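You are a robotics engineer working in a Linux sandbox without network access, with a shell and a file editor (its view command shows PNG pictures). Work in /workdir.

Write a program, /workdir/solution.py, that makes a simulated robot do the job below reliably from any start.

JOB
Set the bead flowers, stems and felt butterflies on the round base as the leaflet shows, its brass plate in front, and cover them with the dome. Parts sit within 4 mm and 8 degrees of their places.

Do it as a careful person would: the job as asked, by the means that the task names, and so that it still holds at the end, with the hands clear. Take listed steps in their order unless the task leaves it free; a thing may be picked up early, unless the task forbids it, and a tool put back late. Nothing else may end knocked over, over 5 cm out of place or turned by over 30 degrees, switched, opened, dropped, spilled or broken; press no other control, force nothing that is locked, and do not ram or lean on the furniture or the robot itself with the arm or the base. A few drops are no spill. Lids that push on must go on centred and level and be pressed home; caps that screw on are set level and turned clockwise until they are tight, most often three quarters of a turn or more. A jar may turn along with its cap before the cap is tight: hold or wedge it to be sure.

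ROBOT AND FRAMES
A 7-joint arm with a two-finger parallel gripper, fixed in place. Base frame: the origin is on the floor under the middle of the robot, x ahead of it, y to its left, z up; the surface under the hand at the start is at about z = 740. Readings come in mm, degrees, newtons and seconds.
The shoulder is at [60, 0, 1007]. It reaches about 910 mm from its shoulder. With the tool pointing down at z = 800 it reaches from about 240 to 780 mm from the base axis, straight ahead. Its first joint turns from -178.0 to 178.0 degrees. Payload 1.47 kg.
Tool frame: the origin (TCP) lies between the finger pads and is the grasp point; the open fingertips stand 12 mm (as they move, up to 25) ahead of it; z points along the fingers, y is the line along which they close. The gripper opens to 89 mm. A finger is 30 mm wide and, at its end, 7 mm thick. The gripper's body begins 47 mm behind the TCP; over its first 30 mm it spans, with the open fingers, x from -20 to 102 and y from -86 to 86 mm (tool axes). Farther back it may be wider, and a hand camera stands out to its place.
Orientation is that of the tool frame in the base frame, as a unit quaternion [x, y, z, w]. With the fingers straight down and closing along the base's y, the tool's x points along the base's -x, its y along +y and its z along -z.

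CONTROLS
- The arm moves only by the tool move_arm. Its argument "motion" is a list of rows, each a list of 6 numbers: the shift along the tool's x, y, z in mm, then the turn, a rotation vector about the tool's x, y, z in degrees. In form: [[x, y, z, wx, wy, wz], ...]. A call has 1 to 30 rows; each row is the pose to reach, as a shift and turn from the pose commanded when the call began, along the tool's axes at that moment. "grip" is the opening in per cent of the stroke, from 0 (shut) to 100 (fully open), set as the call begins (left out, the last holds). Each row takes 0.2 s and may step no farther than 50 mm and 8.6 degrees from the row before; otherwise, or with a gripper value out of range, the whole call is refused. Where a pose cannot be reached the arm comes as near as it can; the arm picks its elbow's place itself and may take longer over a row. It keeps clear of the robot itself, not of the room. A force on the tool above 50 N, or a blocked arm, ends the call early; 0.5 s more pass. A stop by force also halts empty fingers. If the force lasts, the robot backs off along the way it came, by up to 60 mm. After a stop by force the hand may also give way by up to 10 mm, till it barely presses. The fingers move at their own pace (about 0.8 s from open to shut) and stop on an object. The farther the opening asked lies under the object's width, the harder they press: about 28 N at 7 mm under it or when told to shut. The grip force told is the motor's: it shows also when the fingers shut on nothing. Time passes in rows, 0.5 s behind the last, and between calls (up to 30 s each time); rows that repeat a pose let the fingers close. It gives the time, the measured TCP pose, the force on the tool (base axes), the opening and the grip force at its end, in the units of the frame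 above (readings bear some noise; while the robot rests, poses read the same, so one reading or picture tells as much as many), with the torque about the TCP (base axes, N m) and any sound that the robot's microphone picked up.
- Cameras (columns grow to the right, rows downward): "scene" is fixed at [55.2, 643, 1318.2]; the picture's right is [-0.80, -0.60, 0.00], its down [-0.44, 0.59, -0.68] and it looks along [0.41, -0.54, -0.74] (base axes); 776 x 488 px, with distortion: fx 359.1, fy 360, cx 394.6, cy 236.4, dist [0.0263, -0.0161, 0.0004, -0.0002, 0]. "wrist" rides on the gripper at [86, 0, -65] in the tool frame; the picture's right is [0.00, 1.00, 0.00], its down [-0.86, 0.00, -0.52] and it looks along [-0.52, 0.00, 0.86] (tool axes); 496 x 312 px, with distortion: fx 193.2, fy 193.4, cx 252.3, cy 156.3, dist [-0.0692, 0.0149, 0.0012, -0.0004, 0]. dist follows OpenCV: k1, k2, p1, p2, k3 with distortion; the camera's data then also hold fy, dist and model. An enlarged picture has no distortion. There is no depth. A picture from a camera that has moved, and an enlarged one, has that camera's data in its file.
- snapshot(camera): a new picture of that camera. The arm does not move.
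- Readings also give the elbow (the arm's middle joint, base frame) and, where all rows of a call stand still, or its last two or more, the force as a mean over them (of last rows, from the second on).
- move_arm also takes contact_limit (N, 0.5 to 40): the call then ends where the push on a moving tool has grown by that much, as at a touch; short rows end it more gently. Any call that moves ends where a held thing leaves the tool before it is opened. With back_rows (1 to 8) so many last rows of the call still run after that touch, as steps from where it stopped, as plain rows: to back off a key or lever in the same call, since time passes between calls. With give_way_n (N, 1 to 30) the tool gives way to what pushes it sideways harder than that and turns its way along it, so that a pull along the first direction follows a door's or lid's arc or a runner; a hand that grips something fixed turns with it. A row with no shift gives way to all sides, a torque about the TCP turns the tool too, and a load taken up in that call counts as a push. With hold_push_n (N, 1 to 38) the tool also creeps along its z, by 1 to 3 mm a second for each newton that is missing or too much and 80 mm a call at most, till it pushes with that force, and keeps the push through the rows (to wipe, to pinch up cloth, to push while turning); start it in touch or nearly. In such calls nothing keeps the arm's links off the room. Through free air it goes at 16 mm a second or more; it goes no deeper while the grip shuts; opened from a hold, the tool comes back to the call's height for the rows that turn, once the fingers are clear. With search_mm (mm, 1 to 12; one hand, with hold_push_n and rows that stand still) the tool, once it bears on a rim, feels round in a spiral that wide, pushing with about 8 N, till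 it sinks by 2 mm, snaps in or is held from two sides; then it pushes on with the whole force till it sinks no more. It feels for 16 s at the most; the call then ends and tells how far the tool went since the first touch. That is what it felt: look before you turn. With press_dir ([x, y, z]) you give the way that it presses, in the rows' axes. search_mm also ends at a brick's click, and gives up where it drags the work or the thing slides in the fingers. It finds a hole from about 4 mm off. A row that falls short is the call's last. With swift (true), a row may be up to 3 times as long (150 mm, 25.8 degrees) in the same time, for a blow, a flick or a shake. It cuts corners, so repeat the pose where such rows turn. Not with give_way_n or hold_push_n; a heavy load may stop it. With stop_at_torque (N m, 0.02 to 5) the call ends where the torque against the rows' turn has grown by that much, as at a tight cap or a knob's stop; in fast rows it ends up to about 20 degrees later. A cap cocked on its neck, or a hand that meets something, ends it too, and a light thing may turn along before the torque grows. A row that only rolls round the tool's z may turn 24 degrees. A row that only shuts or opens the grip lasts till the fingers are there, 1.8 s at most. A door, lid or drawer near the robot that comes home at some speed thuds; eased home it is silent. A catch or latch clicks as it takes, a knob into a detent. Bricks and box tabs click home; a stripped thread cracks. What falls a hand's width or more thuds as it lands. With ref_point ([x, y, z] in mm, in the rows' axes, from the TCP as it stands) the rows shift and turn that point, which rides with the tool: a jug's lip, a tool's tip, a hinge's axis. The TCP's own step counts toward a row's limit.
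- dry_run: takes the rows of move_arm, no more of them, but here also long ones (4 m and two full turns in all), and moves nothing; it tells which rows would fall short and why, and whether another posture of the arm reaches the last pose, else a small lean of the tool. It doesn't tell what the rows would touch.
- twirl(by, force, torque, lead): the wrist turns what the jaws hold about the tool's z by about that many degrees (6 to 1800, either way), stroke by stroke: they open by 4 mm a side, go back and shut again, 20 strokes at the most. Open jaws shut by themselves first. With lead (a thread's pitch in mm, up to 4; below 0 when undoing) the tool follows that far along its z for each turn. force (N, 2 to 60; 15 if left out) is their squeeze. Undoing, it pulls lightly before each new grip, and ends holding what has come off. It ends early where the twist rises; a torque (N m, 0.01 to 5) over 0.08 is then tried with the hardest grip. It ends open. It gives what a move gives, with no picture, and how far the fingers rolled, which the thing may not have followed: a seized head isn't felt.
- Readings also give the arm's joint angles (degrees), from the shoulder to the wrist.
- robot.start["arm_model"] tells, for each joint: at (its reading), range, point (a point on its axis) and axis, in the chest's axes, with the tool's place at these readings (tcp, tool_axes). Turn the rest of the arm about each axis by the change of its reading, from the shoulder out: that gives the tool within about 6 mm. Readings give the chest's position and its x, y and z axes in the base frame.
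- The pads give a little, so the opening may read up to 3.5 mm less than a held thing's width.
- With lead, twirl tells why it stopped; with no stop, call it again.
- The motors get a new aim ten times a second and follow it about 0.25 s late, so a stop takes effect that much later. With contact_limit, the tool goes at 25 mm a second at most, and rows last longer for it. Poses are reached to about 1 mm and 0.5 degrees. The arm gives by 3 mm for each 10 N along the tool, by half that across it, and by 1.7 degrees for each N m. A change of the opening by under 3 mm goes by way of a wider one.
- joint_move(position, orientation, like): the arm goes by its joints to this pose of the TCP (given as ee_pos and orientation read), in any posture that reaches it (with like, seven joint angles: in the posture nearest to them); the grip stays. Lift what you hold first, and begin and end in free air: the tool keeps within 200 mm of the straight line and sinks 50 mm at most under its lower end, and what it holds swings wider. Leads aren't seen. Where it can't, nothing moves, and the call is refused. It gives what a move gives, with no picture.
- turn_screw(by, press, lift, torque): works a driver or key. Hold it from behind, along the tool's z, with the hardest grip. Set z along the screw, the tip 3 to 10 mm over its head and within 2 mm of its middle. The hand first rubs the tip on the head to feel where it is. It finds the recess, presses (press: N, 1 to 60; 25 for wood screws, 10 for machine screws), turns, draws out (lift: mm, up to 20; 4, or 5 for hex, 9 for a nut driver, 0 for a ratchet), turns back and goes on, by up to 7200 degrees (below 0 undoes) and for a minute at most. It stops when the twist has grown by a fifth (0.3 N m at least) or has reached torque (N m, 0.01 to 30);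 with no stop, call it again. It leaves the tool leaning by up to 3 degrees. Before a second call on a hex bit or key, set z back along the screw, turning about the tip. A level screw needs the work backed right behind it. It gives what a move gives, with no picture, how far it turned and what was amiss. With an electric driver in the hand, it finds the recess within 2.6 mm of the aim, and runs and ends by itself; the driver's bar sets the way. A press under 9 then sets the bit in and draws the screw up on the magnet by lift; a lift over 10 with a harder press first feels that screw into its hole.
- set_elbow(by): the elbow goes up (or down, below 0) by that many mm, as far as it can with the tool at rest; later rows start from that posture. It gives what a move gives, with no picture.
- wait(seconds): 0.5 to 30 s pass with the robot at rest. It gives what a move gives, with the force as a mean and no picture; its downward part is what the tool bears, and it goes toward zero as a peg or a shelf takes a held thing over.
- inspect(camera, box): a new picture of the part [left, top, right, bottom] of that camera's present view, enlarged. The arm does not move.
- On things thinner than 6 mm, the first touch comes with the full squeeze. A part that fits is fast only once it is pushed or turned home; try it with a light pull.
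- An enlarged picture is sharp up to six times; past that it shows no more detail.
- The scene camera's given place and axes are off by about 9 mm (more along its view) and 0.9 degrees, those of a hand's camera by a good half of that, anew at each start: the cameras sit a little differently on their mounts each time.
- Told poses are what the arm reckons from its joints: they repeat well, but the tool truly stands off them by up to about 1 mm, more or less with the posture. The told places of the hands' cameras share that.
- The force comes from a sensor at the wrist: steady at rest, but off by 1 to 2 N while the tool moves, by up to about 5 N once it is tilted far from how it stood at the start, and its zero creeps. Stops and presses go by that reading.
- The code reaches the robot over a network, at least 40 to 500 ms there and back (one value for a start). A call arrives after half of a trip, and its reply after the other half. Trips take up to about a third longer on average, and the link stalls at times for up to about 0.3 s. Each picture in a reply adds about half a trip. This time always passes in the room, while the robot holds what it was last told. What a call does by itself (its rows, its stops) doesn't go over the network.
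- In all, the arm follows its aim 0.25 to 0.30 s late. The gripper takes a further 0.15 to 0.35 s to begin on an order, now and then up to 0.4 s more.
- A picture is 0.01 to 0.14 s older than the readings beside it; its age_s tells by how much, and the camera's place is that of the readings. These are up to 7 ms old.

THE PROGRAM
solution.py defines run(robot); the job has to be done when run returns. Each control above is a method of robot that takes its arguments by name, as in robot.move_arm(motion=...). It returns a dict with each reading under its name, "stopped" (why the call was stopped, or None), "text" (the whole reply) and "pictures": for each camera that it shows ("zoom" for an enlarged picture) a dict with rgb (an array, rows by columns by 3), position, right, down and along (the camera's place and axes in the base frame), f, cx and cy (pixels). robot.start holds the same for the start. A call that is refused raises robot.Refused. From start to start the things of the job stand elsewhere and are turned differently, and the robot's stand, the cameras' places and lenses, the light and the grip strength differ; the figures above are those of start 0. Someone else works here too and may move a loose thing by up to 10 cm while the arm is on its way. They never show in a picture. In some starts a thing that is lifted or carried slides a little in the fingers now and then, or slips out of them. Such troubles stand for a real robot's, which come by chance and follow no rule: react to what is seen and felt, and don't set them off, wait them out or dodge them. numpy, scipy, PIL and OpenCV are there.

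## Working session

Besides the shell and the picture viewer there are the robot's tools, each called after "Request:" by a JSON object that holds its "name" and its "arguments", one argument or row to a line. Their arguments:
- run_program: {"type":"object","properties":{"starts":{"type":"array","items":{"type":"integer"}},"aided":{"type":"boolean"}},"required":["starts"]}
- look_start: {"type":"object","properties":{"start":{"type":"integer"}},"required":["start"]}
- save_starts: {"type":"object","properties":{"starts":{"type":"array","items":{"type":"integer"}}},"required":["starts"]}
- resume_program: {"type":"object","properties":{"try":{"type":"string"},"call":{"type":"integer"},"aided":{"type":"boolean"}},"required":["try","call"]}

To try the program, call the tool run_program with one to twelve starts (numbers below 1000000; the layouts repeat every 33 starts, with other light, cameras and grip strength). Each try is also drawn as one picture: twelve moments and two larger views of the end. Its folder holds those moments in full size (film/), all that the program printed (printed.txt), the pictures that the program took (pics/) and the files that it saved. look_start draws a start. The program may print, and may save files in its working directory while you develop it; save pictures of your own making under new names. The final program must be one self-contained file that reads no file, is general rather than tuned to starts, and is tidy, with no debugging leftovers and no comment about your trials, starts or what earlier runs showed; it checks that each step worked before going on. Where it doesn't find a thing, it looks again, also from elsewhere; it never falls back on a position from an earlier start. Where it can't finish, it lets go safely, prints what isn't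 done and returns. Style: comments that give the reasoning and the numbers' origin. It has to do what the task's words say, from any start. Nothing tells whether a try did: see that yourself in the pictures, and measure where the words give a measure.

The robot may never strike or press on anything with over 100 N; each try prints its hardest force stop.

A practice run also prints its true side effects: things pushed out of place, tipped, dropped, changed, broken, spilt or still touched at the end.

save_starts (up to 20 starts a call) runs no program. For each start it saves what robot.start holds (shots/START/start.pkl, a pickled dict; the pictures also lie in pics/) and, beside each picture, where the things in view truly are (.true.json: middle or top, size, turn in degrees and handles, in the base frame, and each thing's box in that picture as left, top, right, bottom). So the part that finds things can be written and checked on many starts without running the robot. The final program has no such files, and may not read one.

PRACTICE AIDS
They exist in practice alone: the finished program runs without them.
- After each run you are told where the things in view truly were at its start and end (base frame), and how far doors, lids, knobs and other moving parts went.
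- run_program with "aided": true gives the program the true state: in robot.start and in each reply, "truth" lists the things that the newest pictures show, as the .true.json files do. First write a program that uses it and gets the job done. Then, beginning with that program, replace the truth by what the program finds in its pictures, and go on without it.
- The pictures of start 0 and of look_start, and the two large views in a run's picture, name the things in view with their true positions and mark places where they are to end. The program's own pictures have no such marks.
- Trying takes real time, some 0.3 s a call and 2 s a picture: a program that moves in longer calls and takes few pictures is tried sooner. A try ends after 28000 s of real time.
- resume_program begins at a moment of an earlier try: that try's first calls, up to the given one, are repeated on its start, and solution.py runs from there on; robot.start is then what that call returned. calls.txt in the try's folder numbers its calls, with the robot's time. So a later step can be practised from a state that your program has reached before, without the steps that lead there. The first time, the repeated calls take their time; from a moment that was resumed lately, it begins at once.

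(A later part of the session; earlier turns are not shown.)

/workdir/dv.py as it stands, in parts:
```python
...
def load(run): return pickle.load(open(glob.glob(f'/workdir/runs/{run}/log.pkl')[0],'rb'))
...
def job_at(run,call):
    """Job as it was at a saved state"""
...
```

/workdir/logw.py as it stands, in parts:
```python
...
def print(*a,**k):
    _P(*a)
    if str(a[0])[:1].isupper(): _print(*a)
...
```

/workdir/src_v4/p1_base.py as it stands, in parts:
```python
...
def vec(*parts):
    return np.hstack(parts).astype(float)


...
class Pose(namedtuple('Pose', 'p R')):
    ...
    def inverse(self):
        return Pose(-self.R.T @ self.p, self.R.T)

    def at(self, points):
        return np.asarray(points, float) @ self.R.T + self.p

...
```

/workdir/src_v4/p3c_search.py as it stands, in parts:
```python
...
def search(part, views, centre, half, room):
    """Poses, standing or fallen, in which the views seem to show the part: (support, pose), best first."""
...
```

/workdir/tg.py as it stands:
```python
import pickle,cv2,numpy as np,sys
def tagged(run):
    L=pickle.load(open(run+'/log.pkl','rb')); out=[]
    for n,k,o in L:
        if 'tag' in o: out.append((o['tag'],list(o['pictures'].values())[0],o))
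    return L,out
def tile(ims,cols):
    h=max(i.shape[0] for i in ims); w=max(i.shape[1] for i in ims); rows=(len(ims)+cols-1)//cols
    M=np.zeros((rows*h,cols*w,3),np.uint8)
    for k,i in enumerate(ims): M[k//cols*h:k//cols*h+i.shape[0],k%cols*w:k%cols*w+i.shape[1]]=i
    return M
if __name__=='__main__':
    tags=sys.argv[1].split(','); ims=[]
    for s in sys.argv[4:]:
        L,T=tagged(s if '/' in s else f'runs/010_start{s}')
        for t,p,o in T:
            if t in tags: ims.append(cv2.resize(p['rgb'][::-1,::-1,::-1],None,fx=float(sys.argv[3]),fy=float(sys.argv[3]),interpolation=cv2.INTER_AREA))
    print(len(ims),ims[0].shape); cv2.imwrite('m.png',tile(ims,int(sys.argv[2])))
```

```bash
cd /workdir && cat logw.py && cat ts.sh && cat t33.py && cat t35.py && cat dv.py && ls runs | tail -12
```

```text
import pickle as _pk, time as _tm, os as _os, traceback as _tb
import builtins as _b
_print=_b.print
_F=open('trace.txt','w')
def _P(*a,**k):
    _print(*a,file=_F); _F.flush()
def print(*a,**k):
    _P(*a)
    if str(a[0])[:1].isupper(): _print(*a)
_NAMES=dict(red='red bead flower',yellow='yellow bead flower',pink='pink bead flower',short='short brass stem',medium='medium brass stem',long='long brass stem',orange='orange felt butterfly',blue='blue felt butterfly',purple='purple felt butterfly',dome='clear display dome',base='round walnut base')
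class _Log:
    """development only: records every reply"""
    def __init__(s,r):
        s._r=r; s.start=r.start; s.Refused=r.Refused; s.L=[('start',{},r.start)]; s.fits=[]
    def __getattr__(s,n):
        f=getattr(s._r,n)
        def g(**k):
            o=f(**k); s.L.append((n,k,o)); i=len(s.L)-1
            for p in o.get('pictures',{}).values(): p['call']=i
            if n=='move_arm': o=dict(o); s.L[-1]=(n,k,dict(o,pictures={}))
            if n not in('snapshot','inspect','dry_run'):
                _P(f"  [{i}] {n[:4]} {len(k.get('motion',[]))} t={o['time']} p={o['ee_pos']} F={o['contact_force']} w={o['gripper_width']} j={[round(x) for x in o['joint angles']]}",*[f'{a}={b if not isinstance(b,float) else round(b,1)}' for a,b in k.items() if a not in('motion','position','orientation','like')],o['stopped'] or '')
                if o['stopped'] and 'contact_limit' not in k: _P('     TEXT',o['text'][:400].replace('\n',' | '))
            else: _P(f'  [{i}] pic')
            return o
        return g
    def save(s):
        _pk.dump(s.L,open('log.pkl','wb')); _pk.dump(s.fits,open('fits.pkl','wb')); _pk.dump(_STATES,open('states.pkl','wb'))
_vi=View.__init__
def _vinit(self,picture,*a,**k):
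    _vi(self,picture,*a,**k); self.call=picture.get('call',0); self.args=(a,k)
View.__init__=_vinit
_fit=fit
def fit(shape,pose,views,*a,**k):
    out=_fit(shape,pose,views,*a,**k)
    import sys
    who=sys._getframe(1).f_code.co_name
    if who in('fit','settle'): who+='_'+sys._getframe(2).f_code.co_name.strip('<>')
    _R.fits.append((who,[tuple(p) for p in shape],tuple(pose),tuple(out),[(v.call,v.args) for v in views]))
    return out
_STATES={}
def _state(j):
    T=lambda p: None if p is None else tuple(p)
    return dict(base=T(j.base),board=T(j.board),me=j.arm.mount_error,gains=j.arm.gains,lens={k:v for k,v in j.arm.lens.items()},parts=[(T(p.pose),p.done) for p in j.parts],load=j.load and j.parts.index(j.load),held=T(j.held),skew=j.skew,pose=T(j.arm.pose),hold=getattr(j,'hold',None) and tuple(j.hold))
def _hook(name):
    f=getattr(Job,name)
    def g(self,*a,**k):
        n=len(_R.L)-1+_OFF; _STATES[n]=_state(self); _P(f'== {name} {a[0] if a else ""} after call {n}')
        return f(self,*a,**k)
    setattr(Job,name,g)
for _n in ('set_part','recover','turn_base','review'):
    if hasattr(Job,_n): _hook(_n)
_OFF=0
_ji=Job.__init__
def _jinit(self,robot):
    global _OFF
    S=None
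    if robot.start['time']>0:
        run_,n=open('/workdir/resume.txt').read().split(); _OFF=int(n)
        import glob as _g
        S=_pk.load(open(_g.glob(f'/workdir/runs/{run_}*')[0]+'/states.pkl','rb'))[_OFF]
        robot.start=dict(robot.L[0][2]); 
        if 'ee_pos' not in robot.start: robot.start=dict(robot._r.wait(seconds=.5)); _OFF+=1
        robot.start['pictures']={'wrist':S['lens']}
    _ji(self,robot)
    if S:
        P=lambda t: None if t is None else Pose(*t)
        self.base,self.board,self.held,self.skew=P(S['base']),P(S['board']),P(S['held']),S['skew']
        self.arm.mount_error,self.arm.gains,self.arm.pose=S['me'],S['gains'],P(S['pose'])
        for p,(q,d) in zip(self.parts,S['parts']): p.pose,p.done=P(q),d
        self.load=None if S['load'] is None else self.parts[S['load']]
        if S.get('hold'): self.hold=Hold(*S['hold'])
Job.__init__=_jinit
_run=run
def run(robot):
    global _R
    _R=r=_Log(robot)
    try: _run(r)
    except Exception: _P(_tb.format_exc()); raise
    finally: r.save()
# --- drop hook: /workdir/drops.txt holds "<number of parts to drop> <seed> [names]"
import random as _rnd
_send=Arm.send
_DROP={}
def _jinit2(self,robot,_ji=Job.__init__):
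    global _JOB
    _ji(self,robot); _JOB=self
    try: words=open('/workdir/drops.txt').read().split()
    except OSError: words=[]
    if words:
        g=_rnd.Random(int(words[1])+int(robot.start['pictures']['wrist']['rgb'].sum()))
        for n in g.sample(words[2:] or [p.name for p in self.parts[:-1]],int(words[0])): _DROP[n]=[g.uniform(15,200),0.]
        _P('DROP plan',_DROP)
Job.__init__=_jinit2
def _dsend(self,poses,opening=None,**o):
    part=_JOB.load; d=part and _DROP.get(part.name)
    if d and opening is None:
        last=self.pose.p
        for i,q in enumerate(poses):
            d[1]+=norm(q.p-last); last=q.p
            if d[1]>d[0]:
                del _DROP[part.name]
                s=_send(self,poses[:i+1],None,**o)
                _send(self,[self.pose],min(self.opening+8,OPEN)); _send(self,[self.pose],0)
                _P('DROP',part,'at',self.pose.p.round(),'board',_JOB.board.inverse().at(self.pose.p).round())
                return 'the held thing left the tool'
    return _send(self,poses,opening,**o)
Arm.send=_dsend
#!/bin/bash
# ts.sh run: only the unusual lines
cd /workdir/runs; for d in $1*; do echo "--- $d"; grep -E "^elsewhere|^Trouble|^unseen|^candidate|^refind|^check .* (0\.[6-9]|[1-9]\.?)[0-9]* \[|^enter .* [2-9] |Error|File|^put down|^Lean|^Not|^nudge|^DROP the|^plan .* (inf|[1-9][0-9]\.)|^examine .*\] (1[5-9]|[2-9][0-9]|1[0-9][0-9])\.[0-9] " $d/trace.txt | cut -c1-130 | awk '!/getting clear/ || c++<2' | uniq | head -${2:-30}; done
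from dv import *
rows,am=pickle.load(open('arm.pkl','rb'))
def post2(pose,n=2):
    along = pose.R[:, 2]
    flange = pose.p - WRIST_ALONG * along - SHOULDER
    wrist = flange - WRIST_ACROSS*unit(flange*[1,1,0])
    for _ in range(n):
        pitch = np.arcsin(wrist[2]/norm(wrist)) - np.arccos(min(norm(wrist)/ARM_LENGTH,1)) - .09
        forearm = np.cos(pitch)*unit(wrist*[1,1,0]) + np.sin(pitch)*UP
        across = unit(forearm - (forearm@along)*along)
        wrist = flange - WRIST_ACROSS*across
    return norm(wrist), -bearing([across @ pose.R[:, 0], across @ pose.R[:, 1]]), np.degrees(np.arccos(forearm@along))
X=[]
for p,q,j in rows:
    if j[5]<0: continue
    pose=Pose(vec(p),Rotation.from_quat(q).as_matrix())
    a=posture(pose); b=post2(pose); c=post2(pose,1)
    X.append((wrap(a[1]-j[6]),wrap(b[1]-j[6]),wrap(c[1]-j[6]),b[2]-j[5],c[2]-j[5],a[0]-b[0],a[0]-c[0],j[5],pose.R[:, 2] @ heading(outward(pose.p)),c[2]))
X=np.array(X)
for i,n in enumerate('roll_old roll_2 roll_1 bend2 bend1 dD2 dD1'.split()): print(n,np.percentile(X[:,i],[1,5,25,50,75,95,99]).round())
m=X[:,7]<25; print(m.sum()); print(X[m][::6].round(1))
from dv import *
def lastfit(run,calls,name):
    j,L,F=job_at(run,calls[-1]); part=[p for p in j.parts if p.name==name][0]
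    f=[f for f in F if f[0]=='fit_examine' and [c for c,_ in f[4]]==calls][0]
    return j,L,part,Pose(*f[3]),views_of(L,f[4])
def plan(j,part):
    room=j.room(part); t0=time.time()
    p,g=j.best_grip(part,part.pose,room); r=j.rescue_grip(part,room)
    print('   best',round(p,1),'rescue',r and (r.hold.width,round(tool_yaw((part.pose@r.tool).R)),round(tool_lean((part.pose@r.tool).R)),r.tool.inverse().at(r.hold.point).round(1)))
    if p>14 and not r:
        P=j.pushes(part,room)
        for m,shift in enumerate(P):
            price,tool=j.pusher(part,shift,room)
            if price<np.inf: print('   push',m,shift.round(),round(price,1),round(tool_lean(tool.R))); break
        else: print('   no push of',len(P))
    print('   t',round(time.time()-t0,1))
import re
def calls_before(run,pat):
    T=open(glob.glob(f'runs/{run}')[0]+'/trace.txt').read().split('\n'); i=[i for i,l in enumerate(T) if l.startswith(pat)][0]
    return [int(re.match(r'  \[(\d+)\] pic',l)[1]) for l in T[:i] if re.match(r'  \[(\d+)\] pic',l)][-2:]
if __name__=='__main__':
  for run,name,pat in (('019_start46','long','examine the long stem [0.53'),('019_start47','orange','examine the orange butterfly [0.58'),('019_start44','orange','examine the orange butterfly [0.8  0.48'),('019_start35','short','examine the short stem [0.92 0.85] [303.6'),('019_start36','medium','examine the medium stem [0.95 0.94'),('019_start46','medium','plan the medium stem 18.13'),('019_start44','short','examine the short stem [0.85 0.91'),('019_start47','medium','examine the medium stem [0.78 0.91')):
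    calls=calls_before(run,pat); j,L,part,pose,views=lastfit(run,calls,name); t0=time.time()
    new=rethink(part,pose,views,j.room()); t=truth(L,calls[-1])[name]
    print(run,part,[round(part.support(pose,v),2) for v in views],'->',[round(part.support(new,v),2) for v in views],new.p.round(),round(new.tilt),'truth',t['centre'],t['tilt'],round(time.time()-t0,1))
    part.pose=new; j.load=None; plan(j,part)
"""dev helpers: load the source parts into one namespace"""
import pickle,glob,sys,time
exec(''.join(open(f).read() for f in sorted(glob.glob('/workdir/src/p*.py'))))
from tg import tile
NAMES=dict(red='red bead flower',yellow='yellow bead flower',pink='pink bead flower',short='short brass stem',medium='medium brass stem',long='long brass stem',orange='orange felt butterfly',blue='blue felt butterfly',purple='purple felt butterfly',dome='clear display dome',base='round walnut base',board='grey bead board')
def load(run): return pickle.load(open(glob.glob(f'/workdir/runs/{run}/log.pkl')[0],'rb'))
def pic(o): return o['pictures'].get('zoom') or o['pictures']['wrist']
def truth(L,upto=None):
    T={}
    for n,k,o in L[:upto]:
        for t in o.get('truth') or []: T[t['name']]=t
    return {k:T[v] for k,v in NAMES.items() if v in T}
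def bgr(rgb,gamma=1.): return (255*np.clip(rgb/255.,0,1)**gamma).astype(np.uint8)[...,::-1].copy()
LEN=dict(short=51.5,medium=75.5,long=99.5); BEAD=dict(short='green',medium='white',long='black')
SH={**{k:flower_shape(k) for k in('red','yellow','pink')},**{k:stem_shape(LEN[k],BEAD[k]) for k in LEN},**{k:butterfly_shape(k) for k in('blue','purple','orange')},'dome':KNOB,'base':RIM+PLATE,'board':FELT}
def tpose(t,k): return Pose(vec(t['centre'][:2],{'base':780,'board':750}.get(k,t['foot_top_z'][0])),rz(t['yaw']))
def draw(view,items,scale=1,crop=None,text=''):
    im=cv2.resize(bgr(view.rgb*110/max(np.median(view.rgb),20),.8),None,fx=scale,fy=scale,interpolation=cv2.INTER_CUBIC); A=[]
    for shape,pose,*col in items:
        for l in outlines(shape,pose,view):
            for p in l.pixels: q=(p+.5)*scale-.5; A.append(q); cv2.circle(im,(int(q[0]*8),int(q[1]*8)),6,col[0] if col else (0,255,0),-1,cv2.LINE_AA,3)
    if crop and A:
        c=(np.min(A,0)+np.max(A,0))/2; im=cv2.getRectSubPix(im,crop,tuple(np.round(c)))
    im=im[::-1,::-1].copy(); cv2.putText(im,text,(2,12),0,.4,(0,255,255)); return im
class _Rb:
    Refused=RuntimeError
def job_at(run,call):
    """Job as it was at a saved state"""
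    r=glob.glob(f'/workdir/runs/{run}*')[0]; S=pickle.load(open(r+'/states.pkl','rb')); S=S[max(k for k in S if k<=call)]
    L=pickle.load(open(r+'/log.pkl','rb')); rb=_Rb(); rb.start=dict([o for n,k,o in L[:call+1] if 'ee_pos' in o][-1],pictures={'wrist':S['lens']}); rb.start.setdefault('stopped',None)
    j=Job(rb); P=lambda t: None if t is None else Pose(*t)
    j.base,j.board=P(S['base']),P(S['board']); j.arm.mount_error,j.arm.gains=S['me'],S['gains']
    for p,(q,d) in zip(j.parts,S['parts']): p.pose,p.done=P(q),d
    j.held=P(S['held']); j.load=None if S['load'] is None else j.parts[S['load']]; j.hold=S['hold'] and Hold(*S['hold']); j.skew=S['skew']
    return j,L,pickle.load(open(r+'/fits.pkl','rb'))
def views_of(L,vs): return [View(pic(L[c][2]),*a,**k) for c,(a,k) in vs]
020_start66
020_start67
020_start69
020_start71
021_start72
021_start73
021_start74
021_start75
021_start76
021_start77
021_start79
021_start80
```

```bash
cd /workdir && cat t32.py th.py vf.py; ls runs/021*77*/ | head; 
```

```text
from dv import *
rows,am=pickle.load(open('arm.pkl','rb'))
X=[]
for p,q,j in rows:
    pose=Pose(vec(p),Rotation.from_quat(q).as_matrix())
    R=np.eye(3); t=np.zeros(3); pts=[]; axs=[]
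    for a,pt,at,jj in zip(am['axis'],am['point'],am['at'],j):
        a=R@unit(vec(a)); pt=R@vec(pt)+t; pts.append(pt); axs.append(a); Q=rot(a*(jj-at)); R=Q@R; t=Q@(t-pt)+pt
    fore=axs[4]; wrist=pts[4]+vec(0,0,1007)
    along=pose.R[:,2]; flange=pose.p-WRIST_ALONG*along-SHOULDER
    D,roll=posture(pose); w=wrist-SHOULDER
    X.append((D,norm(w),np.degrees(np.arcsin(fore[2])),np.degrees(np.arcsin(flange[2]/norm(flange))),j[5],j[2],norm(flange),wrap(bearing(fore)-bearing(flange)),wrap(roll-j[6]),j[3]))
X=np.array(X); ok=(np.abs(X[:,7])<15)&(X[:,4]>0)
print(len(X),ok.sum())
for lo in range(200,660,40):
    m=ok&(X[:,0]>=lo)&(X[:,0]<lo+40)
    if m.sum(): print(lo,m.sum(),'true D-D',np.percentile(X[m,1]-X[m,0],[5,50,95]).round(),'pitch-elev',np.percentile(X[m,2]-X[m,3],[5,50,95]).round(),'roll err',np.percentile(X[m,8],[5,50,95]).round())
print('j6 hist',np.histogram(X[:,4],np.arange(-100,181,20)))
print('side',np.percentile(X[:,7],[1,5,25,50,75,95,99]).round())
"""th.py run name first last: history of the true state"""
from dv import *
L=load(sys.argv[1]+'*'); last=None
for c in range(int(sys.argv[3]),min(int(sys.argv[4]),len(L))):
    o=L[c][2]
    s=[(t['name'][:4],t['centre'],t['yaw'],t.get('tilt'),t['foot_top_z']) for t in o.get('truth',[]) or [] if any(n in t['name'] for n in sys.argv[2].split(','))]
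    if s and s!=last: print(c,L[c][0][:4],o.get('ee_pos'),o.get('gripper_width'),*s); last=s
"""vf.py run who-filter first last : overlays of fits"""
from dv import *
run=glob.glob(f'runs/{sys.argv[1]}*')[0]; L=pickle.load(open(run+'/log.pkl','rb')); F=pickle.load(open(run+'/fits.pkl','rb')); ims={}
a,b=int(sys.argv[3]),int(sys.argv[4]); sc=float(sys.argv[5]) if len(sys.argv)>5 else 1.
for who,shape,p0,p1,views in F:
    if sys.argv[2]!='all' and who not in sys.argv[2].split(','): continue
    for call,(args,kw) in views:
        if a<=call<=b: ims.setdefault(call,[args,[],who])[1].append(([Piece(*p) for p in shape],Pose(*p1)))
out=[draw(View(pic(L[c][2]),*args),items[-3:],sc,None,f'{c} {who}') for c,(args,items,who) in sorted(ims.items())]
print(len(out)); cv2.imwrite('m.png',tile(out[:16],min(4 if sc<=1 else 3,len(out))))
calls.txt
film
film.png
fits.pkl
log.pkl
pics
printed.txt
solution.py
states.pkl
trace.txt
```

```bash
cd /workdir && grep -n "" runs/021_start77/trace.txt | grep -v "\] pic" | grep -n -i -E "yellow|DROP|Trouble" | cut -c1-200 | head -60
```

```text
1:1:DROP plan {'short': [105.8401515997157, 0.0], 'yellow': [79.0481344824446, 0.0], 'pink': [52.8970848054514, 0.0], 'medium': [51.01153550064301, 0.0], 'long': [36.87429587237454, 0.0], 'red': [113.
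15:30:survey the yellow flower 0.89 [568.3 210.7 751. ] 1
41:59:DROP the red flower at [500. 346. 837.] board [134. -63.  87.]
42:60:Trouble: a move ended early (the held thing left the tool)
95:130:== set_part the yellow flower after call 90
102:139:examine the yellow flower [0.96 0.92] [568.1 209.1 752.2] 0.0 -0.0
103:140:plan the yellow flower 2.18
104:141:grip the yellow flower 30.8 yaw -15 lean 12 own 12 [ 0.   0.  19.9]
107:145:beside the yellow flower 0.83 [-0.25 -0.02 -1.3 ] 0.0
113:151:DROP the yellow flower at [564. 210. 881.] board [ 275. -114.  131.]
114:152:Trouble: a move ended early (the held thing left the tool)
118:156:== set_part the yellow flower after call 108
123:163:examine the yellow flower [0.92 0.95] [567.5 209.  752.3] 0.0 -0.0
124:164:plan the yellow flower 2.4
125:165:grip the yellow flower 30.8 yaw -240 lean 12 own 12 [ 0.   0.  19.9]
128:169:beside the yellow flower 0.93 [-0.16 -0.22 -1.33] 0.0
135:176:Trouble: a move ended early (stopped in row 9: the held thing left the tool; the commanded pose is now the measured one)
139:180:== set_part the yellow flower after call 124
142:184:unseen the yellow flower 0.1
145:193:candidate the yellow flower [548. 335. 751.] 3
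151:201:examine the yellow flower [0.78 0.54] [546.5 324.8 783.1] 176.9 172.9
152:202:plan the yellow flower inf
153:203:grip the yellow flower 30.8 yaw 8 lean 18 own -165 [ 0.  -0.  19.9]
157:208:beside the yellow flower 0.0 [ 0.06  0.03 -0.15] 177.1
158:209:Trouble: the yellow flower is not between the fingers
179:233:DROP the pink flower at [489. 309. 856.] board [152. -97. 106.]
180:234:Trouble: a move ended early (the held thing left the tool)
217:280:== set_part the yellow flower after call 193
222:286:elsewhere the yellow flower 0.84 [536.3 384.3 769.4] 99
227:293:examine the yellow flower [0.94 0.48] [541.7 376.7 753.5] 62.8 -80.3
228:294:plan the yellow flower 5.91
229:295:grip the yellow flower 30.8 yaw -173 lean -36 own 27 [ 0.   0.  19.9]
232:299:beside the yellow flower 0.36 [-0.24 -0.11  0.24] 62.8
237:305:held the yellow flower 0.61 moved [12.4  -0.13  0.6 ] rot [  0.2 -33.5   0.1]
238:306:Trouble: the pin of the yellow flower does not point down
242:310:put down the yellow flower [317. 497. 753.] 57 -2.7
246:314:Trouble in getting clear: a move ended early (stopped in row 9: the held thing left the tool; the commanded pose is now the measured one)
250:318:== set_part the yellow flower after call 218
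253:322:unseen the yellow flower 0.1
256:331:candidate the yellow flower [247.9 519.7 783. ] 179
259:335:elsewhere the yellow flower 0.45 [273.  523.4 783. ] 179
262:340:examine the yellow flower [0.35 0.37] [277.3 524.  780.5] 176.4 -121.7
263:341:plan the yellow flower inf
264:342:grip the yellow flower 30.8 yaw -62 lean -60 own 120 [-10.5  -0.   21.6]
270:349:beside the yellow flower 0.28 [ 0.03 -0.17  0.17] 176.9
273:352:Trouble: the fingers shut to 23.9 mm on the yellow flower, which is 30.8 mm wide
277:356:== set_part the yellow flower after call 246
283:364:examine the yellow flower [0.38 0.34] [276.8 523.3 781. ] 178.2 -118.1
286:373:candidate the yellow flower [247.7 519.2 783. ] 180
291:380:unseen the yellow flower 0.13
292:381:candidate the yellow flower [450.5 484.9 798.4] 54
296:387:examine the yellow flower [0.37 0.32] [448.5 483.4 794.5] 60.5 -28.3
297:388:candidate the yellow flower [300.4 769.4 753.1] 56
300:392:elsewhere the yellow flower 0.5 [371.3 805.7 765.6] 90
305:399:examine the yellow flower [0.33 0.21] [318.3 769.  752. ] 52.9 177.1
309:407:candidate the yellow flower [444.  492.5 811.9] 91
314:414:examine the yellow flower [0.31 0.06] [443.3 460.2 791.5] 82.1 -147.2
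315:415:candidate the yellow flower [426.6 486.1 829. ] 178
318:420:unseen the yellow flower 0.23
321:427:candidate the yellow flower [169.9 561.9 766.6] 92
```

```bash
cd /workdir && grep -v "\] pic" runs/021_start76/trace.txt | grep -n -i -E "pink|DROP|Trouble" | cut -c1-200 | uniq | head -50
```

```text
1:DROP plan {'medium': [74.11840642164708, 0.0], 'long': [144.43660501858068, 0.0], 'pink': [27.152733651179382, 0.0], 'purple': [178.02134888032683, 0.0], 'yellow': [62.2088970165404, 0.0], 'orange':
13:survey the pink flower 0.97 [362.1 213.  750.2] 1
41:DROP the red flower at [404. 212. 834.] board [161. -73.  84.]
42:Trouble: a move ended early (the held thing left the tool)
138:Trouble: the fingers met something beside the red flower
152:Trouble: the fingers met something beside the red flower
176:DROP the yellow flower at [475. 108. 865.] board [285. -96. 115.]
177:Trouble: a move ended early (the held thing left the tool)
197:Trouble: a move ended early (stopped in row 9: the held thing left the tool; the commanded pose is now the measured one)
224:Trouble: a move ended early (stopped in row 11: the held thing left the tool; the commanded pose is now the measured one)
228:== set_part the pink flower after call 201
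232:examine the pink flower [0.8 0.9] [369.3 207.9 750.7] 53.5 -117.2
233:plan the pink flower inf
234:nudge the pink flower [  8. -29.   0.] 4.9 -195 -60
244:examine the pink flower [0.91 0.9 ] [369.7 208.1 751.5] 54.3 -113.8
245:plan the pink flower inf
246:nudge the pink flower [ 13. -48.   0.] 8.2 -225 -45
256:examine the pink flower [0.92 0.91] [369.8 208.  751.3] 53.6 -111.9
257:plan the pink flower inf
258:nudge the pink flower [ 13. -48.   0.] 7.2 75 30
265:Trouble: a move ended early (stopped in row 5: the arm was blocked (arm near the robot's body); the commanded pose is now the measured one)
269:== set_part the pink flower after call 234
273:examine the pink flower [0.81 0.91] [369.4 207.6 751.1] 54.2 -109.2
274:plan the pink flower inf
275:nudge the pink flower [ 13. -48.   0.] 5.8 -225 -45
285:examine the pink flower [0.92 0.92] [369.3 207.8 751.3] 54.2 -108.0
286:plan the pink flower inf
287:nudge the pink flower [ 13. -48.   0.] 5.7 75 30
293:examine the pink flower [0.92 0.91] [369.2 207.8 751.2] 53.2 -107.1
294:plan the pink flower inf
295:nudge the pink flower [ 13. -48.   0.] 5.9 -105 -30
303:examine the pink flower [0.92 0.85] [368.9 207.4 751.3] 54.0 -106.4
304:plan the pink flower inf
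305:nudge the pink flower [ 10. -39.   0.] 3.9 -195 -45
315:examine the pink flower [0.91 0.9 ] [369.  207.1 751.4] 55.1 -105.2
316:plan the pink flower inf
317:nudge the pink flower [ 10. -39.   0.] 4.0 -195 -45
327:examine the pink flower [0.91 0.89] [368.8 207.2 751.2] 54.7 -103.4
328:plan the pink flower inf
329:nudge the pink flower [ 10. -39.   0.] 3.9 -195 -45
336:Trouble: the pink flower cannot be taken so that it can be set
339:== set_part the pink flower after call 295
343:examine the pink flower [0.91 0.91] [368.7 207.5 750.9] 53.4 -101.7
344:plan the pink flower inf
345:nudge the pink flower [ 10. -39.   0.] 4.0 -195 -45
355:examine the pink flower [0.92 0.9 ] [368.7 207.  751.1] 54.9 -103.6
356:plan the pink flower inf
357:nudge the pink flower [ 10. -39.   0.] 3.9 -195 -45
367:examine the pink flower [0.91 0.9 ] [368.3 206.8 751.2] 54.7 -103.7
368:plan the pink flower inf
```

```bash
cd /workdir && python th.py 021_start77 yellow 120 260 | cut -c1-170 | head -60; sed -n 299,360p runs/021_start77/trace.txt | grep -v pic | cut -c1-190
```

```text
120 move [569.0, 205.4, 815.6] 30.8 ('yell', [567.0, 209.0, 788.0], -157.0, 1, [772.0, 804.0])
121 move [569.3, 204.8, 900.0] 30.8 ('yell', [567.0, 208.0, 872.0], -158.0, 1, [857.0, 888.0])
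122 move [519.6, 383.7, 900.2] 0.0 ('yell', [547.0, 325.0, 765.0], -179.0, 180, [750.0, 781.0])
144 move [541.0, 325.4, 820.4] 46.8 ('yell', [524.0, 374.0, 765.0], 180.0, 180, [750.0, 781.0])
208 move [509.5, 373.7, 780.3] 30.4 ('yell', [524.0, 376.0, 766.0], 179.0, 179, [750.0, 781.0])
209 move [509.2, 373.4, 802.4] 30.4 ('yell', [524.0, 375.0, 788.0], 180.0, 179, [772.0, 803.0])
210 move [509.7, 373.2, 825.9] 30.4 ('yell', [524.0, 375.0, 811.0], 179.0, 179, [795.0, 827.0])
211 move [479.3, 571.2, 850.7] 29.5 ('yell', [477.0, 578.0, 830.0], 97.0, 117, [806.0, 853.0])
212 insp None None ('yell', [477.0, 577.0, 830.0], 97.0, 117, [806.0, 853.0])
214 move [479.4, 571.1, 890.6] 29.5 ('yell', [477.0, 578.0, 869.0], 97.0, 117, [846.0, 893.0])
215 move [404.3, 522.1, 890.6] 29.5 ('yell', [407.0, 524.0, 869.0], -165.0, 145, [845.0, 893.0])
216 move [378.5, 504.9, 891.1] 0.0 ('yell', [87.0, 405.0, 512.0], -133.0, 75, [489.0, 536.0])
217 move [377.8, 505.3, 890.8] 0.0 ('yell', [-381.0, 378.0, 15.0], -52.0, 80, [-3.0, 33.0])
218 move [377.3, 504.9, 931.2] 0.0 ('yell', [-733.0, 125.0, 16.0], 34.0, 90, [-5.0, 36.0])
219 move [523.4, 373.2, 930.7] 46.3 ('yell', [-834.0, 55.0, 15.0], -159.0, 90, [-4.0, 34.0])
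beside the yellow flower 0.36 [-0.24 -0.11  0.24] 62.8
  [208] move 1 t=483.9 p=[509.5, 373.7, 780.3] F=[0.9, 0.4, 0.0] w=30.4 j=[88, 40, -45, 126, -1, -2, 51] grip=0.0 
  [209] move 7 t=486.4 p=[509.2, 373.4, 802.4] F=[0.8, 0.6, -0.5] w=30.4 j=[90, 37, -47, 126, -2, 1, 50] 
  [210] move 2 t=488.0 p=[509.7, 373.2, 825.9] F=[0.8, 0.4, -0.2] w=30.4 j=[93, 34, -50, 127, -2, 4, 50] 
  [211] move 21 t=493.2 p=[479.3, 571.2, 850.7] F=[0.3, 0.1, -0.5] w=29.5 j=[60, 51, -22, 68, 49, 63, 86] 
held the yellow flower 0.61 moved [12.4  -0.13  0.6 ] rot [  0.2 -33.5   0.1]
Trouble: the pin of the yellow flower does not point down
== recover  after call 212
  [213] move 1 t=495.1 p=[479.1, 570.9, 850.5] F=[0.1, 0.4, -0.3] w=29.5 j=[60, 51, -22, 68, 49, 63, 86] grip=0.0 
  [214] move 7 t=497.5 p=[479.4, 571.1, 890.6] F=[0.3, 0.2, -0.6] w=29.5 j=[60, 48, -23, 66, 47, 66, 89] 
put down the yellow flower [317. 497. 753.] 57 -2.7
  [215] move 19 t=511.1 p=[404.3, 522.1, 890.6] F=[0.3, 0.2, 0.1] w=29.5 j=[74, 35, -23, 84, 14, 63, 22] 
  [216] move 19 t=513.8 p=[378.5, 504.9, 891.1] F=[0.8, 0.7, -0.1] w=0.0 j=[75, 22, -19, 106, 11, 42, -8] stopped in row 9: the held thing left the tool; the commanded pose is now the measur
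     TEXT time: 513.8 | ee_pos: [378.5, 504.9, 891.1] | orientation: [0.867, 0.488, 0.088, -0.049] | contact_force: [0.8, 0.7, -0.1] | wrist_torque: [-0.1, 0.09, 0.0] | gripper_width: 0.0 | 
Trouble in getting clear: a move ended early (stopped in row 9: the held thing left the tool; the commanded pose is now the measured one)
== recover  after call 216
  [217] move 1 t=515.1 p=[377.8, 505.3, 890.8] F=[0.5, 0.5, -0.1] w=0.0 j=[75, 22, -19, 106, 11, 42, -8] grip=0.0 
  [218] move 7 t=517.6 p=[377.3, 504.9, 931.2] F=[0.7, 0.2, 0.0] w=0.0 j=[75, 19, -20, 103, 9, 48, -7] 
== set_part the yellow flower after call 218
  [219] move 22 t=523.6 p=[523.4, 373.2, 930.7] F=[0.6, 0.6, 0.0] w=46.3 j=[55, 19, -12, 103, -17, 50, -112] grip=52.7 
  [220] move 6 t=526.0 p=[523.0, 373.0, 824.9] F=[1.0, 0.3, 0.2] w=46.3 j=[56, 28, -14, 108, -18, 35, -107] 
unseen the yellow flower 0.1
  [222] move 10 t=529.9 p=[523.2, 373.6, 1049.4] F=[0.9, 0.4, 0.1] w=46.3 j=[54, 15, -10, 90, -16, 66, -116] 
  [223] move 22 t=535.5 p=[466.1, 497.0, 1049.7] F=[0.3, 0.4, 0.0] w=2.8 j=[60, 42, -20, 46, 13, 95, 1] grip=2.3 
candidate the yellow flower [247.9 519.7 783. ] 179
  [230] move 25 t=551.7 p=[229.2, 519.7, 1049.9] F=[0.9, 0.8, -0.1] w=47.2 j=[80, 10, 0, 94, -20, 74, -95] grip=52.7 
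  [231] move 9 t=554.5 p=[230.0, 519.1, 842.3] F=[1.1, 0.5, -0.2] w=47.2 j=[82, 21, -5, 113, -26, 44, -84] 
elsewhere the yellow flower 0.45 [273.  523.4 783. ] 179
  [233] move 2 t=557.8 p=[227.2, 523.6, 869.8] F=[0.5, 0.4, -0.3] w=47.2 j=[82, 19, -4, 111, -25, 48, -85] grip=52.7 
  [235] move 9 t=562.3 p=[240.3, 491.2, 869.3] F=[0.5, 0.8, 0.0] w=47.2 j=[69, 8, 2, 130, -22, 25, -135] grip=52.7 
examine the yellow flower [0.35 0.37] [277.3 524.  780.5] 176.4 -121.7
plan the yellow flower inf
grip the yellow flower 30.8 yaw -62 lean -60 own 120 [-10.5  -0.   21.6]
  [237] move 2 t=565.8 p=[239.9, 491.5, 893.0] F=[0.6, 0.6, -0.5] w=47.2 j=[69, 6, 3, 129, -20, 28, -138] 
  [238] move 24 t=571.7 p=[285.0, 512.4, 893.1] F=[0.1, 0.3, -0.3] w=47.2 j=[64, 15, -3, 115, 26, 42, -74] grip=52.7 
  [239] move 8 t=574.5 p=[285.7, 513.0, 893.2] F=[-0.2, -0.3, -0.4] w=47.2 j=[48, 18, 2, 122, 83, 54, -128] grip=52.7 
  [240] move 5 t=576.5 p=[284.9, 512.9, 819.1] F=[-0.1, -0.4, -0.4] w=47.2 j=[47, 27, 3, 120, 88, 53, -138] 
  [241] move 11 t=579.8 p=[282.9, 512.0, 778.5] F=[-0.2, -0.3, -0.3] w=47.2 j=[47, 33, 4, 119, 91, 52, -143] contact_limit=4 
beside the yellow flower 0.28 [ 0.03 -0.17  0.17] 176.9
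  [243] move 2 t=582.0 p=[282.1, 511.6, 778.2] F=[-0.2, -0.1, -0.3] w=47.2 j=[47, 33, 4, 119, 92, 52, -144] contact_limit=4 
  [244] move 1 t=583.8 p=[282.9, 512.0, 778.5] F=[1.7, 0.4, -0.4] w=23.9 j=[47, 33, 4, 119, 91, 52, -144] grip=0.0 
Trouble: the fingers shut to 23.9 mm on the yellow flower, which is 30.8 mm wide
== recover  after call 244
  [245] move 1 t=585.6 p=[282.6, 512.0, 778.3] F=[-0.3, -0.4, -0.5] w=30.4 j=[47, 33, 4, 119, 91, 52, -144] grip=33.7 
  [246] move 7 t=588.0 p=[282.4, 511.3, 817.9] F=[-0.1, 0.0, -0.4] w=30.4 j=[47, 27, 4, 121, 89, 52, -139] 
== set_part the yellow flower after call 246
  [247] move 5 t=590.6 p=[282.9, 511.0, 899.3] F=[-0.3, -0.3, -0.7] w=30.4 j=[46, 16, 4, 123, 82, 54, -128] 
  [248] move 8 t=593.2 p=[282.9, 511.2, 899.2] F=[-0.1, 0.5, -0.1] w=46.3 j=[63, 14, -1, 115, 25, 42, -73] grip=52.7 
  [249] move 19 t=598.1 p=[272.4, 520.5, 899.2] F=[0.7, 0.6, -0.2] w=46.3 j=[64, 21, 4, 101, -1, 58, -142] grip=52.7 
  [250] move 2 t=599.5 p=[272.3, 520.4, 875.2] F=[0.6, 0.8, 0.1] w=46.3 j=[64, 23, 4, 103, -2, 55, -141] 
```

```bash
cd /workdir && grep -v "\] pic" runs/021_start76/trace.txt | sed -n 228,270p | cut -c1-190; python th.py 021_start76 pink 60 2000 | cut -c1-170 | awk 'NR%3==1' | head -40
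```

```text
== set_part the pink flower after call 201
  [202] move 4 t=443.6 p=[363.1, 238.2, 943.6] F=[0.0, -0.2, 0.0] w=46.8 j=[-93, 21, 135, 136, -17, 61, 143] grip=52.7 
  [203] move 6 t=445.4 p=[362.4, 237.5, 830.8] F=[0.2, -0.2, 0.4] w=46.8 j=[-88, 4, 125, 145, -6, 38, 133] 
  [205] move 22 t=451.3 p=[345.1, 194.8, 830.2] F=[0.0, -0.1, -0.1] w=46.4 j=[-80, 24, 112, 151, -33, 43, 14] grip=52.7 
examine the pink flower [0.8 0.9] [369.3 207.9 750.7] 53.5 -117.2
plan the pink flower inf
nudge the pink flower [  8. -29.   0.] 4.9 -195 -60
  [207] move 14 t=465.3 p=[327.8, 244.8, 821.6] F=[0.3, -0.3, 0.0] w=0.0 j=[-93, 10, 140, 155, -49, 33, 103] grip=0.1 
  [208] move 8 t=467.6 p=[327.7, 244.7, 822.1] F=[0.2, 0.0, 0.0] w=0.0 j=[-83, -5, 154, 154, -80, 59, 155] grip=0.1 
  [209] move 11 t=470.4 p=[328.1, 244.7, 777.2] F=[0.1, -0.3, 0.1] w=0.0 j=[-77, -17, 149, 151, -82, 52, 163] contact_limit=3 
  [210] move 10 t=472.2 p=[329.8, 236.1, 778.2] F=[-0.5, 0.5, 0.4] w=0.0 j=[-77, -16, 147, 152, -83, 52, 163] contact_limit=3 stopped in row 6: the force on the tool changed by as much as wa
  [211] move 2 t=473.3 p=[329.4, 238.3, 776.9] F=[-0.1, -0.4, -0.1] w=0.0 j=[-77, -17, 148, 152, -82, 52, 163] 
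  [212] move 8 t=475.6 p=[328.9, 238.8, 822.1] F=[0.4, -0.4, -0.2] w=0.0 j=[-74, -5, 145, 155, -80, 58, 155] 
  [213] move 8 t=478.3 p=[329.6, 239.4, 822.4] F=[0.1, -0.1, -0.1] w=46.8 j=[-82, 13, 128, 154, -53, 36, 106] grip=52.7 
  [214] move 18 t=482.5 p=[360.7, 232.8, 819.5] F=[0.3, -0.2, 0.2] w=46.8 j=[-84, 3, 122, 146, -4, 36, 146] grip=52.7 
  [216] move 22 t=487.9 p=[331.9, 196.4, 820.1] F=[0.2, -0.2, 0.1] w=46.8 j=[-77, 26, 109, 153, -38, 43, 34] grip=52.7 
examine the pink flower [0.91 0.9 ] [369.7 208.1 751.5] 54.3 -113.8
plan the pink flower inf
nudge the pink flower [ 13. -48.   0.] 8.2 -225 -45
  [218] move 16 t=499.7 p=[336.0, 251.7, 824.2] F=[-0.1, -0.1, 0.0] w=0.0 j=[-80, 2, 131, 145, -32, 43, 121] grip=0.1 
  [219] move 6 t=501.6 p=[336.4, 251.4, 824.5] F=[0.1, -0.4, -0.1] w=0.0 j=[-76, -11, 140, 139, -43, 57, 140] grip=0.1 
  [220] move 11 t=504.4 p=[336.1, 251.1, 779.5] F=[0.1, -0.4, -0.1] w=0.0 j=[-78, -20, 141, 139, -41, 49, 142] contact_limit=3 
  [221] move 15 t=506.0 p=[336.9, 246.0, 779.6] F=[-1.0, 0.8, 0.8] w=0.0 j=[-78, -20, 140, 140, -42, 48, 142] contact_limit=3 stopped in row 5: the force on the tool changed by as much as wa
  [222] move 2 t=507.1 p=[336.9, 248.5, 779.5] F=[0.0, -0.4, 0.0] w=0.0 j=[-78, -20, 140, 140, -42, 48, 142] 
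  [223] move 8 t=509.3 p=[336.1, 248.8, 824.5] F=[0.3, -0.3, -0.1] w=0.0 j=[-74, -11, 137, 140, -43, 57, 140] 
  [224] move 6 t=511.5 p=[336.6, 249.0, 824.6] F=[0.4, -0.2, 0.1] w=46.8 j=[-80, 3, 130, 146, -33, 43, 122] grip=52.7 
  [225] move 14 t=515.0 p=[359.7, 237.0, 820.8] F=[0.1, -0.5, 0.1] w=46.8 j=[-88, 3, 126, 146, -4, 36, 146] grip=52.7 
  [227] move 22 t=520.4 p=[330.3, 199.3, 821.0] F=[0.0, -0.3, 0.4] w=46.8 j=[-81, 22, 113, 154, -33, 40, 31] grip=52.7 
examine the pink flower [0.92 0.91] [369.8 208.  751.3] 53.6 -111.9
plan the pink flower inf
nudge the pink flower [ 13. -48.   0.] 7.2 75 30
  [229] move 26 t=532.6 p=[341.5, 241.3, 825.4] F=[0.3, -0.4, 0.5] w=0.0 j=[-85, 21, 119, 166, 26, 3, 111] grip=0.1 
  [230] move 11 t=535.9 p=[341.3, 241.9, 780.0] F=[0.3, -0.2, -0.1] w=0.0 j=[-53, 25, 84, 166, 19, -10, 112] contact_limit=3 
  [231] move 15 t=537.5 p=[342.3, 235.0, 780.7] F=[-0.3, 0.3, 0.3] w=0.0 j=[-56, 25, 86, 166, 18, -9, 111] contact_limit=3 stopped in row 5: the force on the tool changed by as much as was a
  [232] move 2 t=538.5 p=[342.5, 237.5, 780.6] F=[0.3, -0.3, 0.2] w=0.0 j=[-55, 25, 85, 166, 18, -9, 111] 
  [233] move 8 t=540.3 p=[342.3, 238.6, 792.3] F=[-0.1, -0.2, 0.5] w=0.0 j=[-62, 24, 93, 166, 18, -6, 113] stopped in row 5: the arm was blocked (arm near the robot's body); the commanded po
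     TEXT time: 540.3 | ee_pos: [342.3, 238.6, 792.3] | orientation: [-0.589, 0.766, 0.156, 0.204] | contact_force: [-0.1, -0.2, 0.5] | wrist_torque: [-0.04, 0.02, 0.06] | gripper_width: 0.0
Trouble: a move ended early (stopped in row 5: the arm was blocked (arm near the robot's body); the commanded pose is now the measured one)
== recover  after call 233
  [234] move 7 t=541.5 p=[342.3, 238.4, 797.1] F=[-0.2, -0.2, 0.0] w=0.0 j=[-65, 23, 96, 166, 19, -5, 113] stopped in row 3: the arm was blocked (arm near the robot's body); the commanded po
     TEXT time: 541.5 | ee_pos: [342.3, 238.4, 797.1] | orientation: [-0.589, 0.766, 0.156, 0.204] | contact_force: [-0.2, -0.2, 0.0] | wrist_torque: [-0.01, -0.02, 0.05] | gripper_width: 0.
== set_part the pink flower after call 234
  [235] move 2 t=542.9 p=[342.2, 238.4, 821.0] F=[0.1, -0.2, 0.0] w=0.0 j=[-83, 22, 114, 167, 18, 1, 116] 
60 move [372.8, 258.2, 821.2] 46.8 ('pink', [364.0, 214.0, 765.0], -162.0, 0, [750.0, 781.0])
112 move [405.0, 230.3, 780.9] 0.0 ('pink', [364.0, 214.0, 766.0], -162.0, 0, [750.0, 781.0])
134 move [358.9, 260.9, 786.1] 53.0 ('pink', [360.0, 215.0, 761.0], -148.0, 52, [735.0, 788.0])
210 move [329.8, 236.1, 778.2] 0.0 ('pink', [358.0, 215.0, 761.0], -145.0, 56, [734.0, 787.0])
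231 move [342.3, 235.0, 780.7] 0.0 ('pink', [358.0, 214.0, 761.0], -144.0, 56, [734.0, 787.0])
244 move [335.8, 247.3, 779.7] 0.0 ('pink', [358.0, 214.0, 760.0], -143.0, 56, [734.0, 787.0])
271 move [331.0, 240.6, 779.5] 0.0 ('pink', [357.0, 213.0, 760.0], -142.0, 56, [734.0, 787.0])
292 move [330.6, 236.8, 780.2] 0.0 ('pink', [357.0, 212.0, 761.0], -141.0, 55, [734.0, 787.0])
305 move [329.9, 240.6, 779.1] 0.0 ('pink', [357.0, 213.0, 760.0], -142.0, 56, [734.0, 787.0])
326 move [330.5, 237.1, 779.8] 0.0 ('pink', [357.0, 212.0, 761.0], -143.0, 55, [734.0, 787.0])
338 move [331.1, 239.3, 780.3] 0.0 ('pink', [357.0, 213.0, 760.0], -142.0, 56, [734.0, 787.0])
360 move [330.5, 238.5, 779.7] 0.0 ('pink', [357.0, 213.0, 760.0], -142.0, 56, [734.0, 787.0])
486 move [338.7, 219.1, 807.7] 30.0 ('pink', [357.0, 212.0, 789.0], -142.0, 57, [762.0, 816.0])
504 move [316.3, 225.3, 804.0] 30.0 ('pink', [316.0, 230.0, 788.0], -71.0, 179, [772.0, 803.0])
507 move [197.9, 334.7, 776.0] 30.0 ('pink', [215.0, 337.0, 773.0], 123.0, 84, [753.0, 793.0])
522 move [237.3, 338.4, 800.6] 30.0 ('pink', [215.0, 335.0, 787.0], 97.0, 91, [768.0, 806.0])
525 move [326.9, 372.6, 855.2] 0.0 ('pink', [183.0, 226.0, 25.0], 108.0, 163, [4.0, 46.0])
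```

```bash
cd /workdir && for r in 75:orange 79:purple 80:orange; do s=${r%:*}; n=${r#*:}; echo "--- $s $n"; grep -v "\] pic" runs/021_start$s/trace.txt | grep -E "^[a-zA-Z].*$n|^Trouble" | sed -n "/DROP the $n/,\$p" | cut -c1-150 | head -12; done; python - <<'E'
from dv import *
for s,n in ((75,'orange'),(79,'purple'),(80,'orange')):
    j,L,F=job_at(f'021_start{s}',10000)
    T={}
    for _,_,o in L:
        for t in o.get('truth') or []: T[t['name']]=t
    print(s,'board',j.board.p.round(),round(j.board.yaw))
    for k,t in T.items():
        if n in k or 'leaf' in k or 'card' in k or 'instr' in k: print('  ',k,t['centre'],j.board.inverse().at(vec(t['centre'])).round(),t.get('size'),t['yaw'],t.get('tilt'))
print(list(T))
E
```

```text
--- 75 orange
DROP the orange butterfly at [269. 744. 906.] board [-260.  105.  156.]
Trouble: a move ended early (the held thing left the tool)
elsewhere the orange butterfly 0.69 [289.8 787.1 757.3] 55
examine the orange butterfly [0.78 0.78] [289.9 787.2 757.8] 54.9 -9.8
plan the orange butterfly inf
nudge the orange butterfly [ 35. -35.   0.] 7.7 -135 -45
examine the orange butterfly [0.81 0.64] [298.3 781.3 755.2] 53.8 -9.5
plan the orange butterfly inf
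nudge the orange butterfly [ 35. -35.   0.] 12.2 -135 -45
examine the orange butterfly [0.78 0.58] [305.2 780.3 754.8] 53.4 -8.3
plan the orange butterfly inf
nudge the orange butterfly [ 21. -21.   0.] 10.7 -135 -45
--- 79 purple
DROP the purple butterfly at [405. 618. 857.] board [-174.  113.  107.]
Trouble: a move ended early (the held thing left the tool)
elsewhere the purple butterfly 0.46 [429.2 654.4 756.1] 58
examine the purple butterfly [0.66 0.65] [432.4 654.1 752.9] 63.4 4.1
plan the purple butterfly inf
Trouble: the hand has no room to take the purple butterfly
examine the purple butterfly [0.75 0.75] [434.4 654.5 750.4] 65.2 6.8
plan the purple butterfly inf
Trouble: the hand has no room to take the purple butterfly
examine the purple butterfly [0.75 0.74] [431.4 653.9 753.9] 65.3 8.1
plan the purple butterfly inf
Trouble: the hand has no room to take the purple butterfly
--- 80 orange
DROP the orange butterfly at [292. 654. 917.] board [-281.  110.  167.]
Trouble: a move ended early (the held thing left the tool)
elsewhere the orange butterfly 0.45 [314.3 707.2 756.8] 59
examine the orange butterfly [0.75 0.75] [317.  707.9 753.4] 65.5 33.5
plan the orange butterfly inf
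Trouble: the hand has no room to take the orange butterfly
examine the orange butterfly [0.61 0.61] [319.5 710.2 749.2] 56.2 -149.0
plan the orange butterfly inf
Trouble: the hand has no room to take the orange butterfly
examine the orange butterfly [0.59 0.59] [320.  710.4 748.5] 55.6 -148.9
plan the orange butterfly inf
Trouble: the hand has no room to take the orange butterfly
75 board [379. 486. 750.] -45
   orange felt butterfly [316.0, 784.0, 762.0] [-255.  166.   12.] [62.0, 48.0, 34.0] 7.0 66
   dome display leaflet [579.0, 684.0, 873.0] [  2. 281. 123.] [420.0, 193.0, 265.0] -50.0 0
79 board [449. 415. 750.] -45
   purple felt butterfly [432.0, 668.0, 762.0] [-190.  167.   12.] [62.0, 48.0, 34.0] 0.0 66
   dome display leaflet [689.0, 573.0, 873.0] [ 59. 281. 123.] [420.0, 193.0, 265.0] -44.0 0
80 board [414. 378. 750.] -45
   orange felt butterfly [311.0, 722.0, 762.0] [-315.  171.   12.] [62.0, 48.0, 34.0] 24.0 66
   dome display leaflet [625.0, 563.0, 873.0] [ 19. 280. 123.] [420.0, 193.0, 265.0] -48.0 0
['round walnut base', 'red bead flower', 'yellow bead flower', 'pink bead flower', 'short brass stem', 'orange felt butterfly', 'medium brass stem', 'blue felt butterfly', 'long brass stem', 'purple felt butterfly', 'clear display dome', 'grey bead board', 'dome display leaflet']
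```

```bash
cd /workdir && python - <<'E'
import re,glob,numpy as np
from collections import defaultdict
S=defaultdict(list)
for d in sorted(glob.glob('runs/020*')):
    ctx=''
    for l in open(d+'/trace.txt'):
        if l.startswith('=='): ctx=l.split()[1]+' '+(l.split()[4] if 'set_part' in l and 'dome' not in l else 'dome' if 'dome' in l else ''); ph='look'
        elif l.startswith('grip'): ph='grip'
        elif l.startswith('held'): ph='set'
        elif l.startswith('seat') or l.startswith('dome down'): ph='check'
        m=re.search(r' j=\[(.*?)\]',l)
        if m: S[ctx+' '+(ph if ctx else '')].append([int(x) for x in m[1].split(',')])
for k,v in sorted(S.items()):
    v=np.array(v); print(f'{k:28s}',len(v),'j3',np.percentile(abs(v[:,2]),[50,95,100]).round(),'j5',np.percentile(abs(v[:,4]),[50,95,100]).round(),'j6',np.percentile(v[:,5],[0,5,50]).round(),'|j7|',np.percentile(abs(v[:,6]),[50,95,100]).round())
import pickle
rows,am=pickle.load(open('arm.pkl','rb'))
for k,v in am.items(): print(k,v)
E
```

```text
                             120 j3 [ 9. 21. 58.] j5 [ 6. 23. 34.] j6 [39. 40. 74.] |j7| [ 70. 142. 149.]
recover  look                28 j3 [ 29. 163. 171.] j5 [14. 32. 32.] j6 [17. 17. 60.] |j7| [ 86. 170. 176.]
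review  look                 91 j3 [30. 51. 58.] j5 [ 7. 15. 20.] j6 [58. 59. 66.] |j7| [39. 65. 67.]
set_part butterfly check     228 j3 [52. 81. 91.] j5 [30. 63. 72.] j6 [13. 20. 40.] |j7| [136. 170. 174.]
set_part butterfly grip      394 j3 [ 47.  89. 171.] j5 [49. 76. 84.] j6 [15. 22. 42.] |j7| [120. 162. 176.]
set_part butterfly look      124 j3 [ 35.  67. 151.] j5 [24. 42. 50.] j6 [40. 50. 64.] |j7| [ 42. 134. 154.]
set_part butterfly set       176 j3 [62. 85. 91.] j5 [50. 66. 72.] j6 [13. 19. 34.] |j7| [143. 171. 174.]
set_part dome check          60 j3 [42. 61. 70.] j5 [16. 28. 29.] j6 [63. 63. 69.] |j7| [ 67. 130. 133.]
set_part dome grip           82 j3 [33. 50. 62.] j5 [15. 29. 32.] j6 [63. 65. 74.] |j7| [76. 96. 97.]
set_part dome look           41 j3 [30. 53. 59.] j5 [ 9. 25. 32.] j6 [63. 64. 70.] |j7| [ 42. 100. 108.]
set_part dome set            36 j3 [44. 62. 62.] j5 [16. 23. 25.] j6 [63. 64. 69.] |j7| [70. 92. 92.]
set_part flower check        180 j3 [11. 32. 59.] j5 [12. 23. 38.] j6 [25. 34. 50.] |j7| [ 76. 140. 149.]
set_part flower grip         322 j3 [11. 38. 62.] j5 [16. 34. 39.] j6 [18. 26. 44.] |j7| [ 88. 155. 162.]
set_part flower look         193 j3 [ 7. 39. 64.] j5 [ 1. 15. 41.] j6 [32. 39. 44.] |j7| [ 55. 112. 134.]
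set_part flower set          149 j3 [10. 29. 38.] j5 [13. 22. 26.] j6 [25. 31. 50.] |j7| [ 89. 143. 146.]
set_part stem check          190 j3 [ 17. 121. 148.] j5 [11. 37. 68.] j6 [31. 42. 54.] |j7| [ 70. 140. 154.]
set_part stem grip           282 j3 [ 27. 115. 147.] j5 [10. 36. 65.] j6 [36. 40. 49.] |j7| [ 80. 141. 160.]
set_part stem look           160 j3 [ 30.  95. 145.] j5 [ 8. 28. 39.] j6 [40. 44. 52.] |j7| [ 58. 145. 151.]
set_part stem set            160 j3 [ 18. 120. 138.] j5 [11. 36. 69.] j6 [30. 39. 53.] |j7| [ 70. 137. 146.]
turn_base  look              30 j3 [18. 30. 32.] j5 [12. 19. 21.] j6 [42. 43. 49.] |j7| [ 44. 122. 127.]
at [97.99, -24.65, -62.13, 112.55, -21.89, 80.38, -137.95]
range [[-175.0, 175.0], [-116.0, 118.0], [-175.0, 175.0], [-3.0, 181.0], [-175.0, 175.0], [-95.0, 178.0], [-175.0, 175.0]]
point [[60.0, 0.0, 0.0], [60.0, 0.0, 0.0], [77.0, -121.0, 266.3], [119.8, -92.5, 276.5], [398.9, 120.3, 289.7], [398.9, 120.3, 289.7], [455.1, 171.2, 192.6]]
axis [[0.0, 0.0, 1.0], [-0.9903, -0.139, 0.0], [0.058, -0.413, 0.9089], [-0.5746, 0.7307, 0.3687], [0.7317, 0.6604, -0.1685], [-0.6698, 0.7425, 0.0013], [-0.0019, 0.0, -1.0]]
slides [False, False, False, False, False, False, False]
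tcp [454.9, 171.2, 42.8]
tool_axes [[-1.0, 0.0, 0.0019], [0.0, 1.0, 0.0], [-0.0019, 0.0, -1.0]]
```

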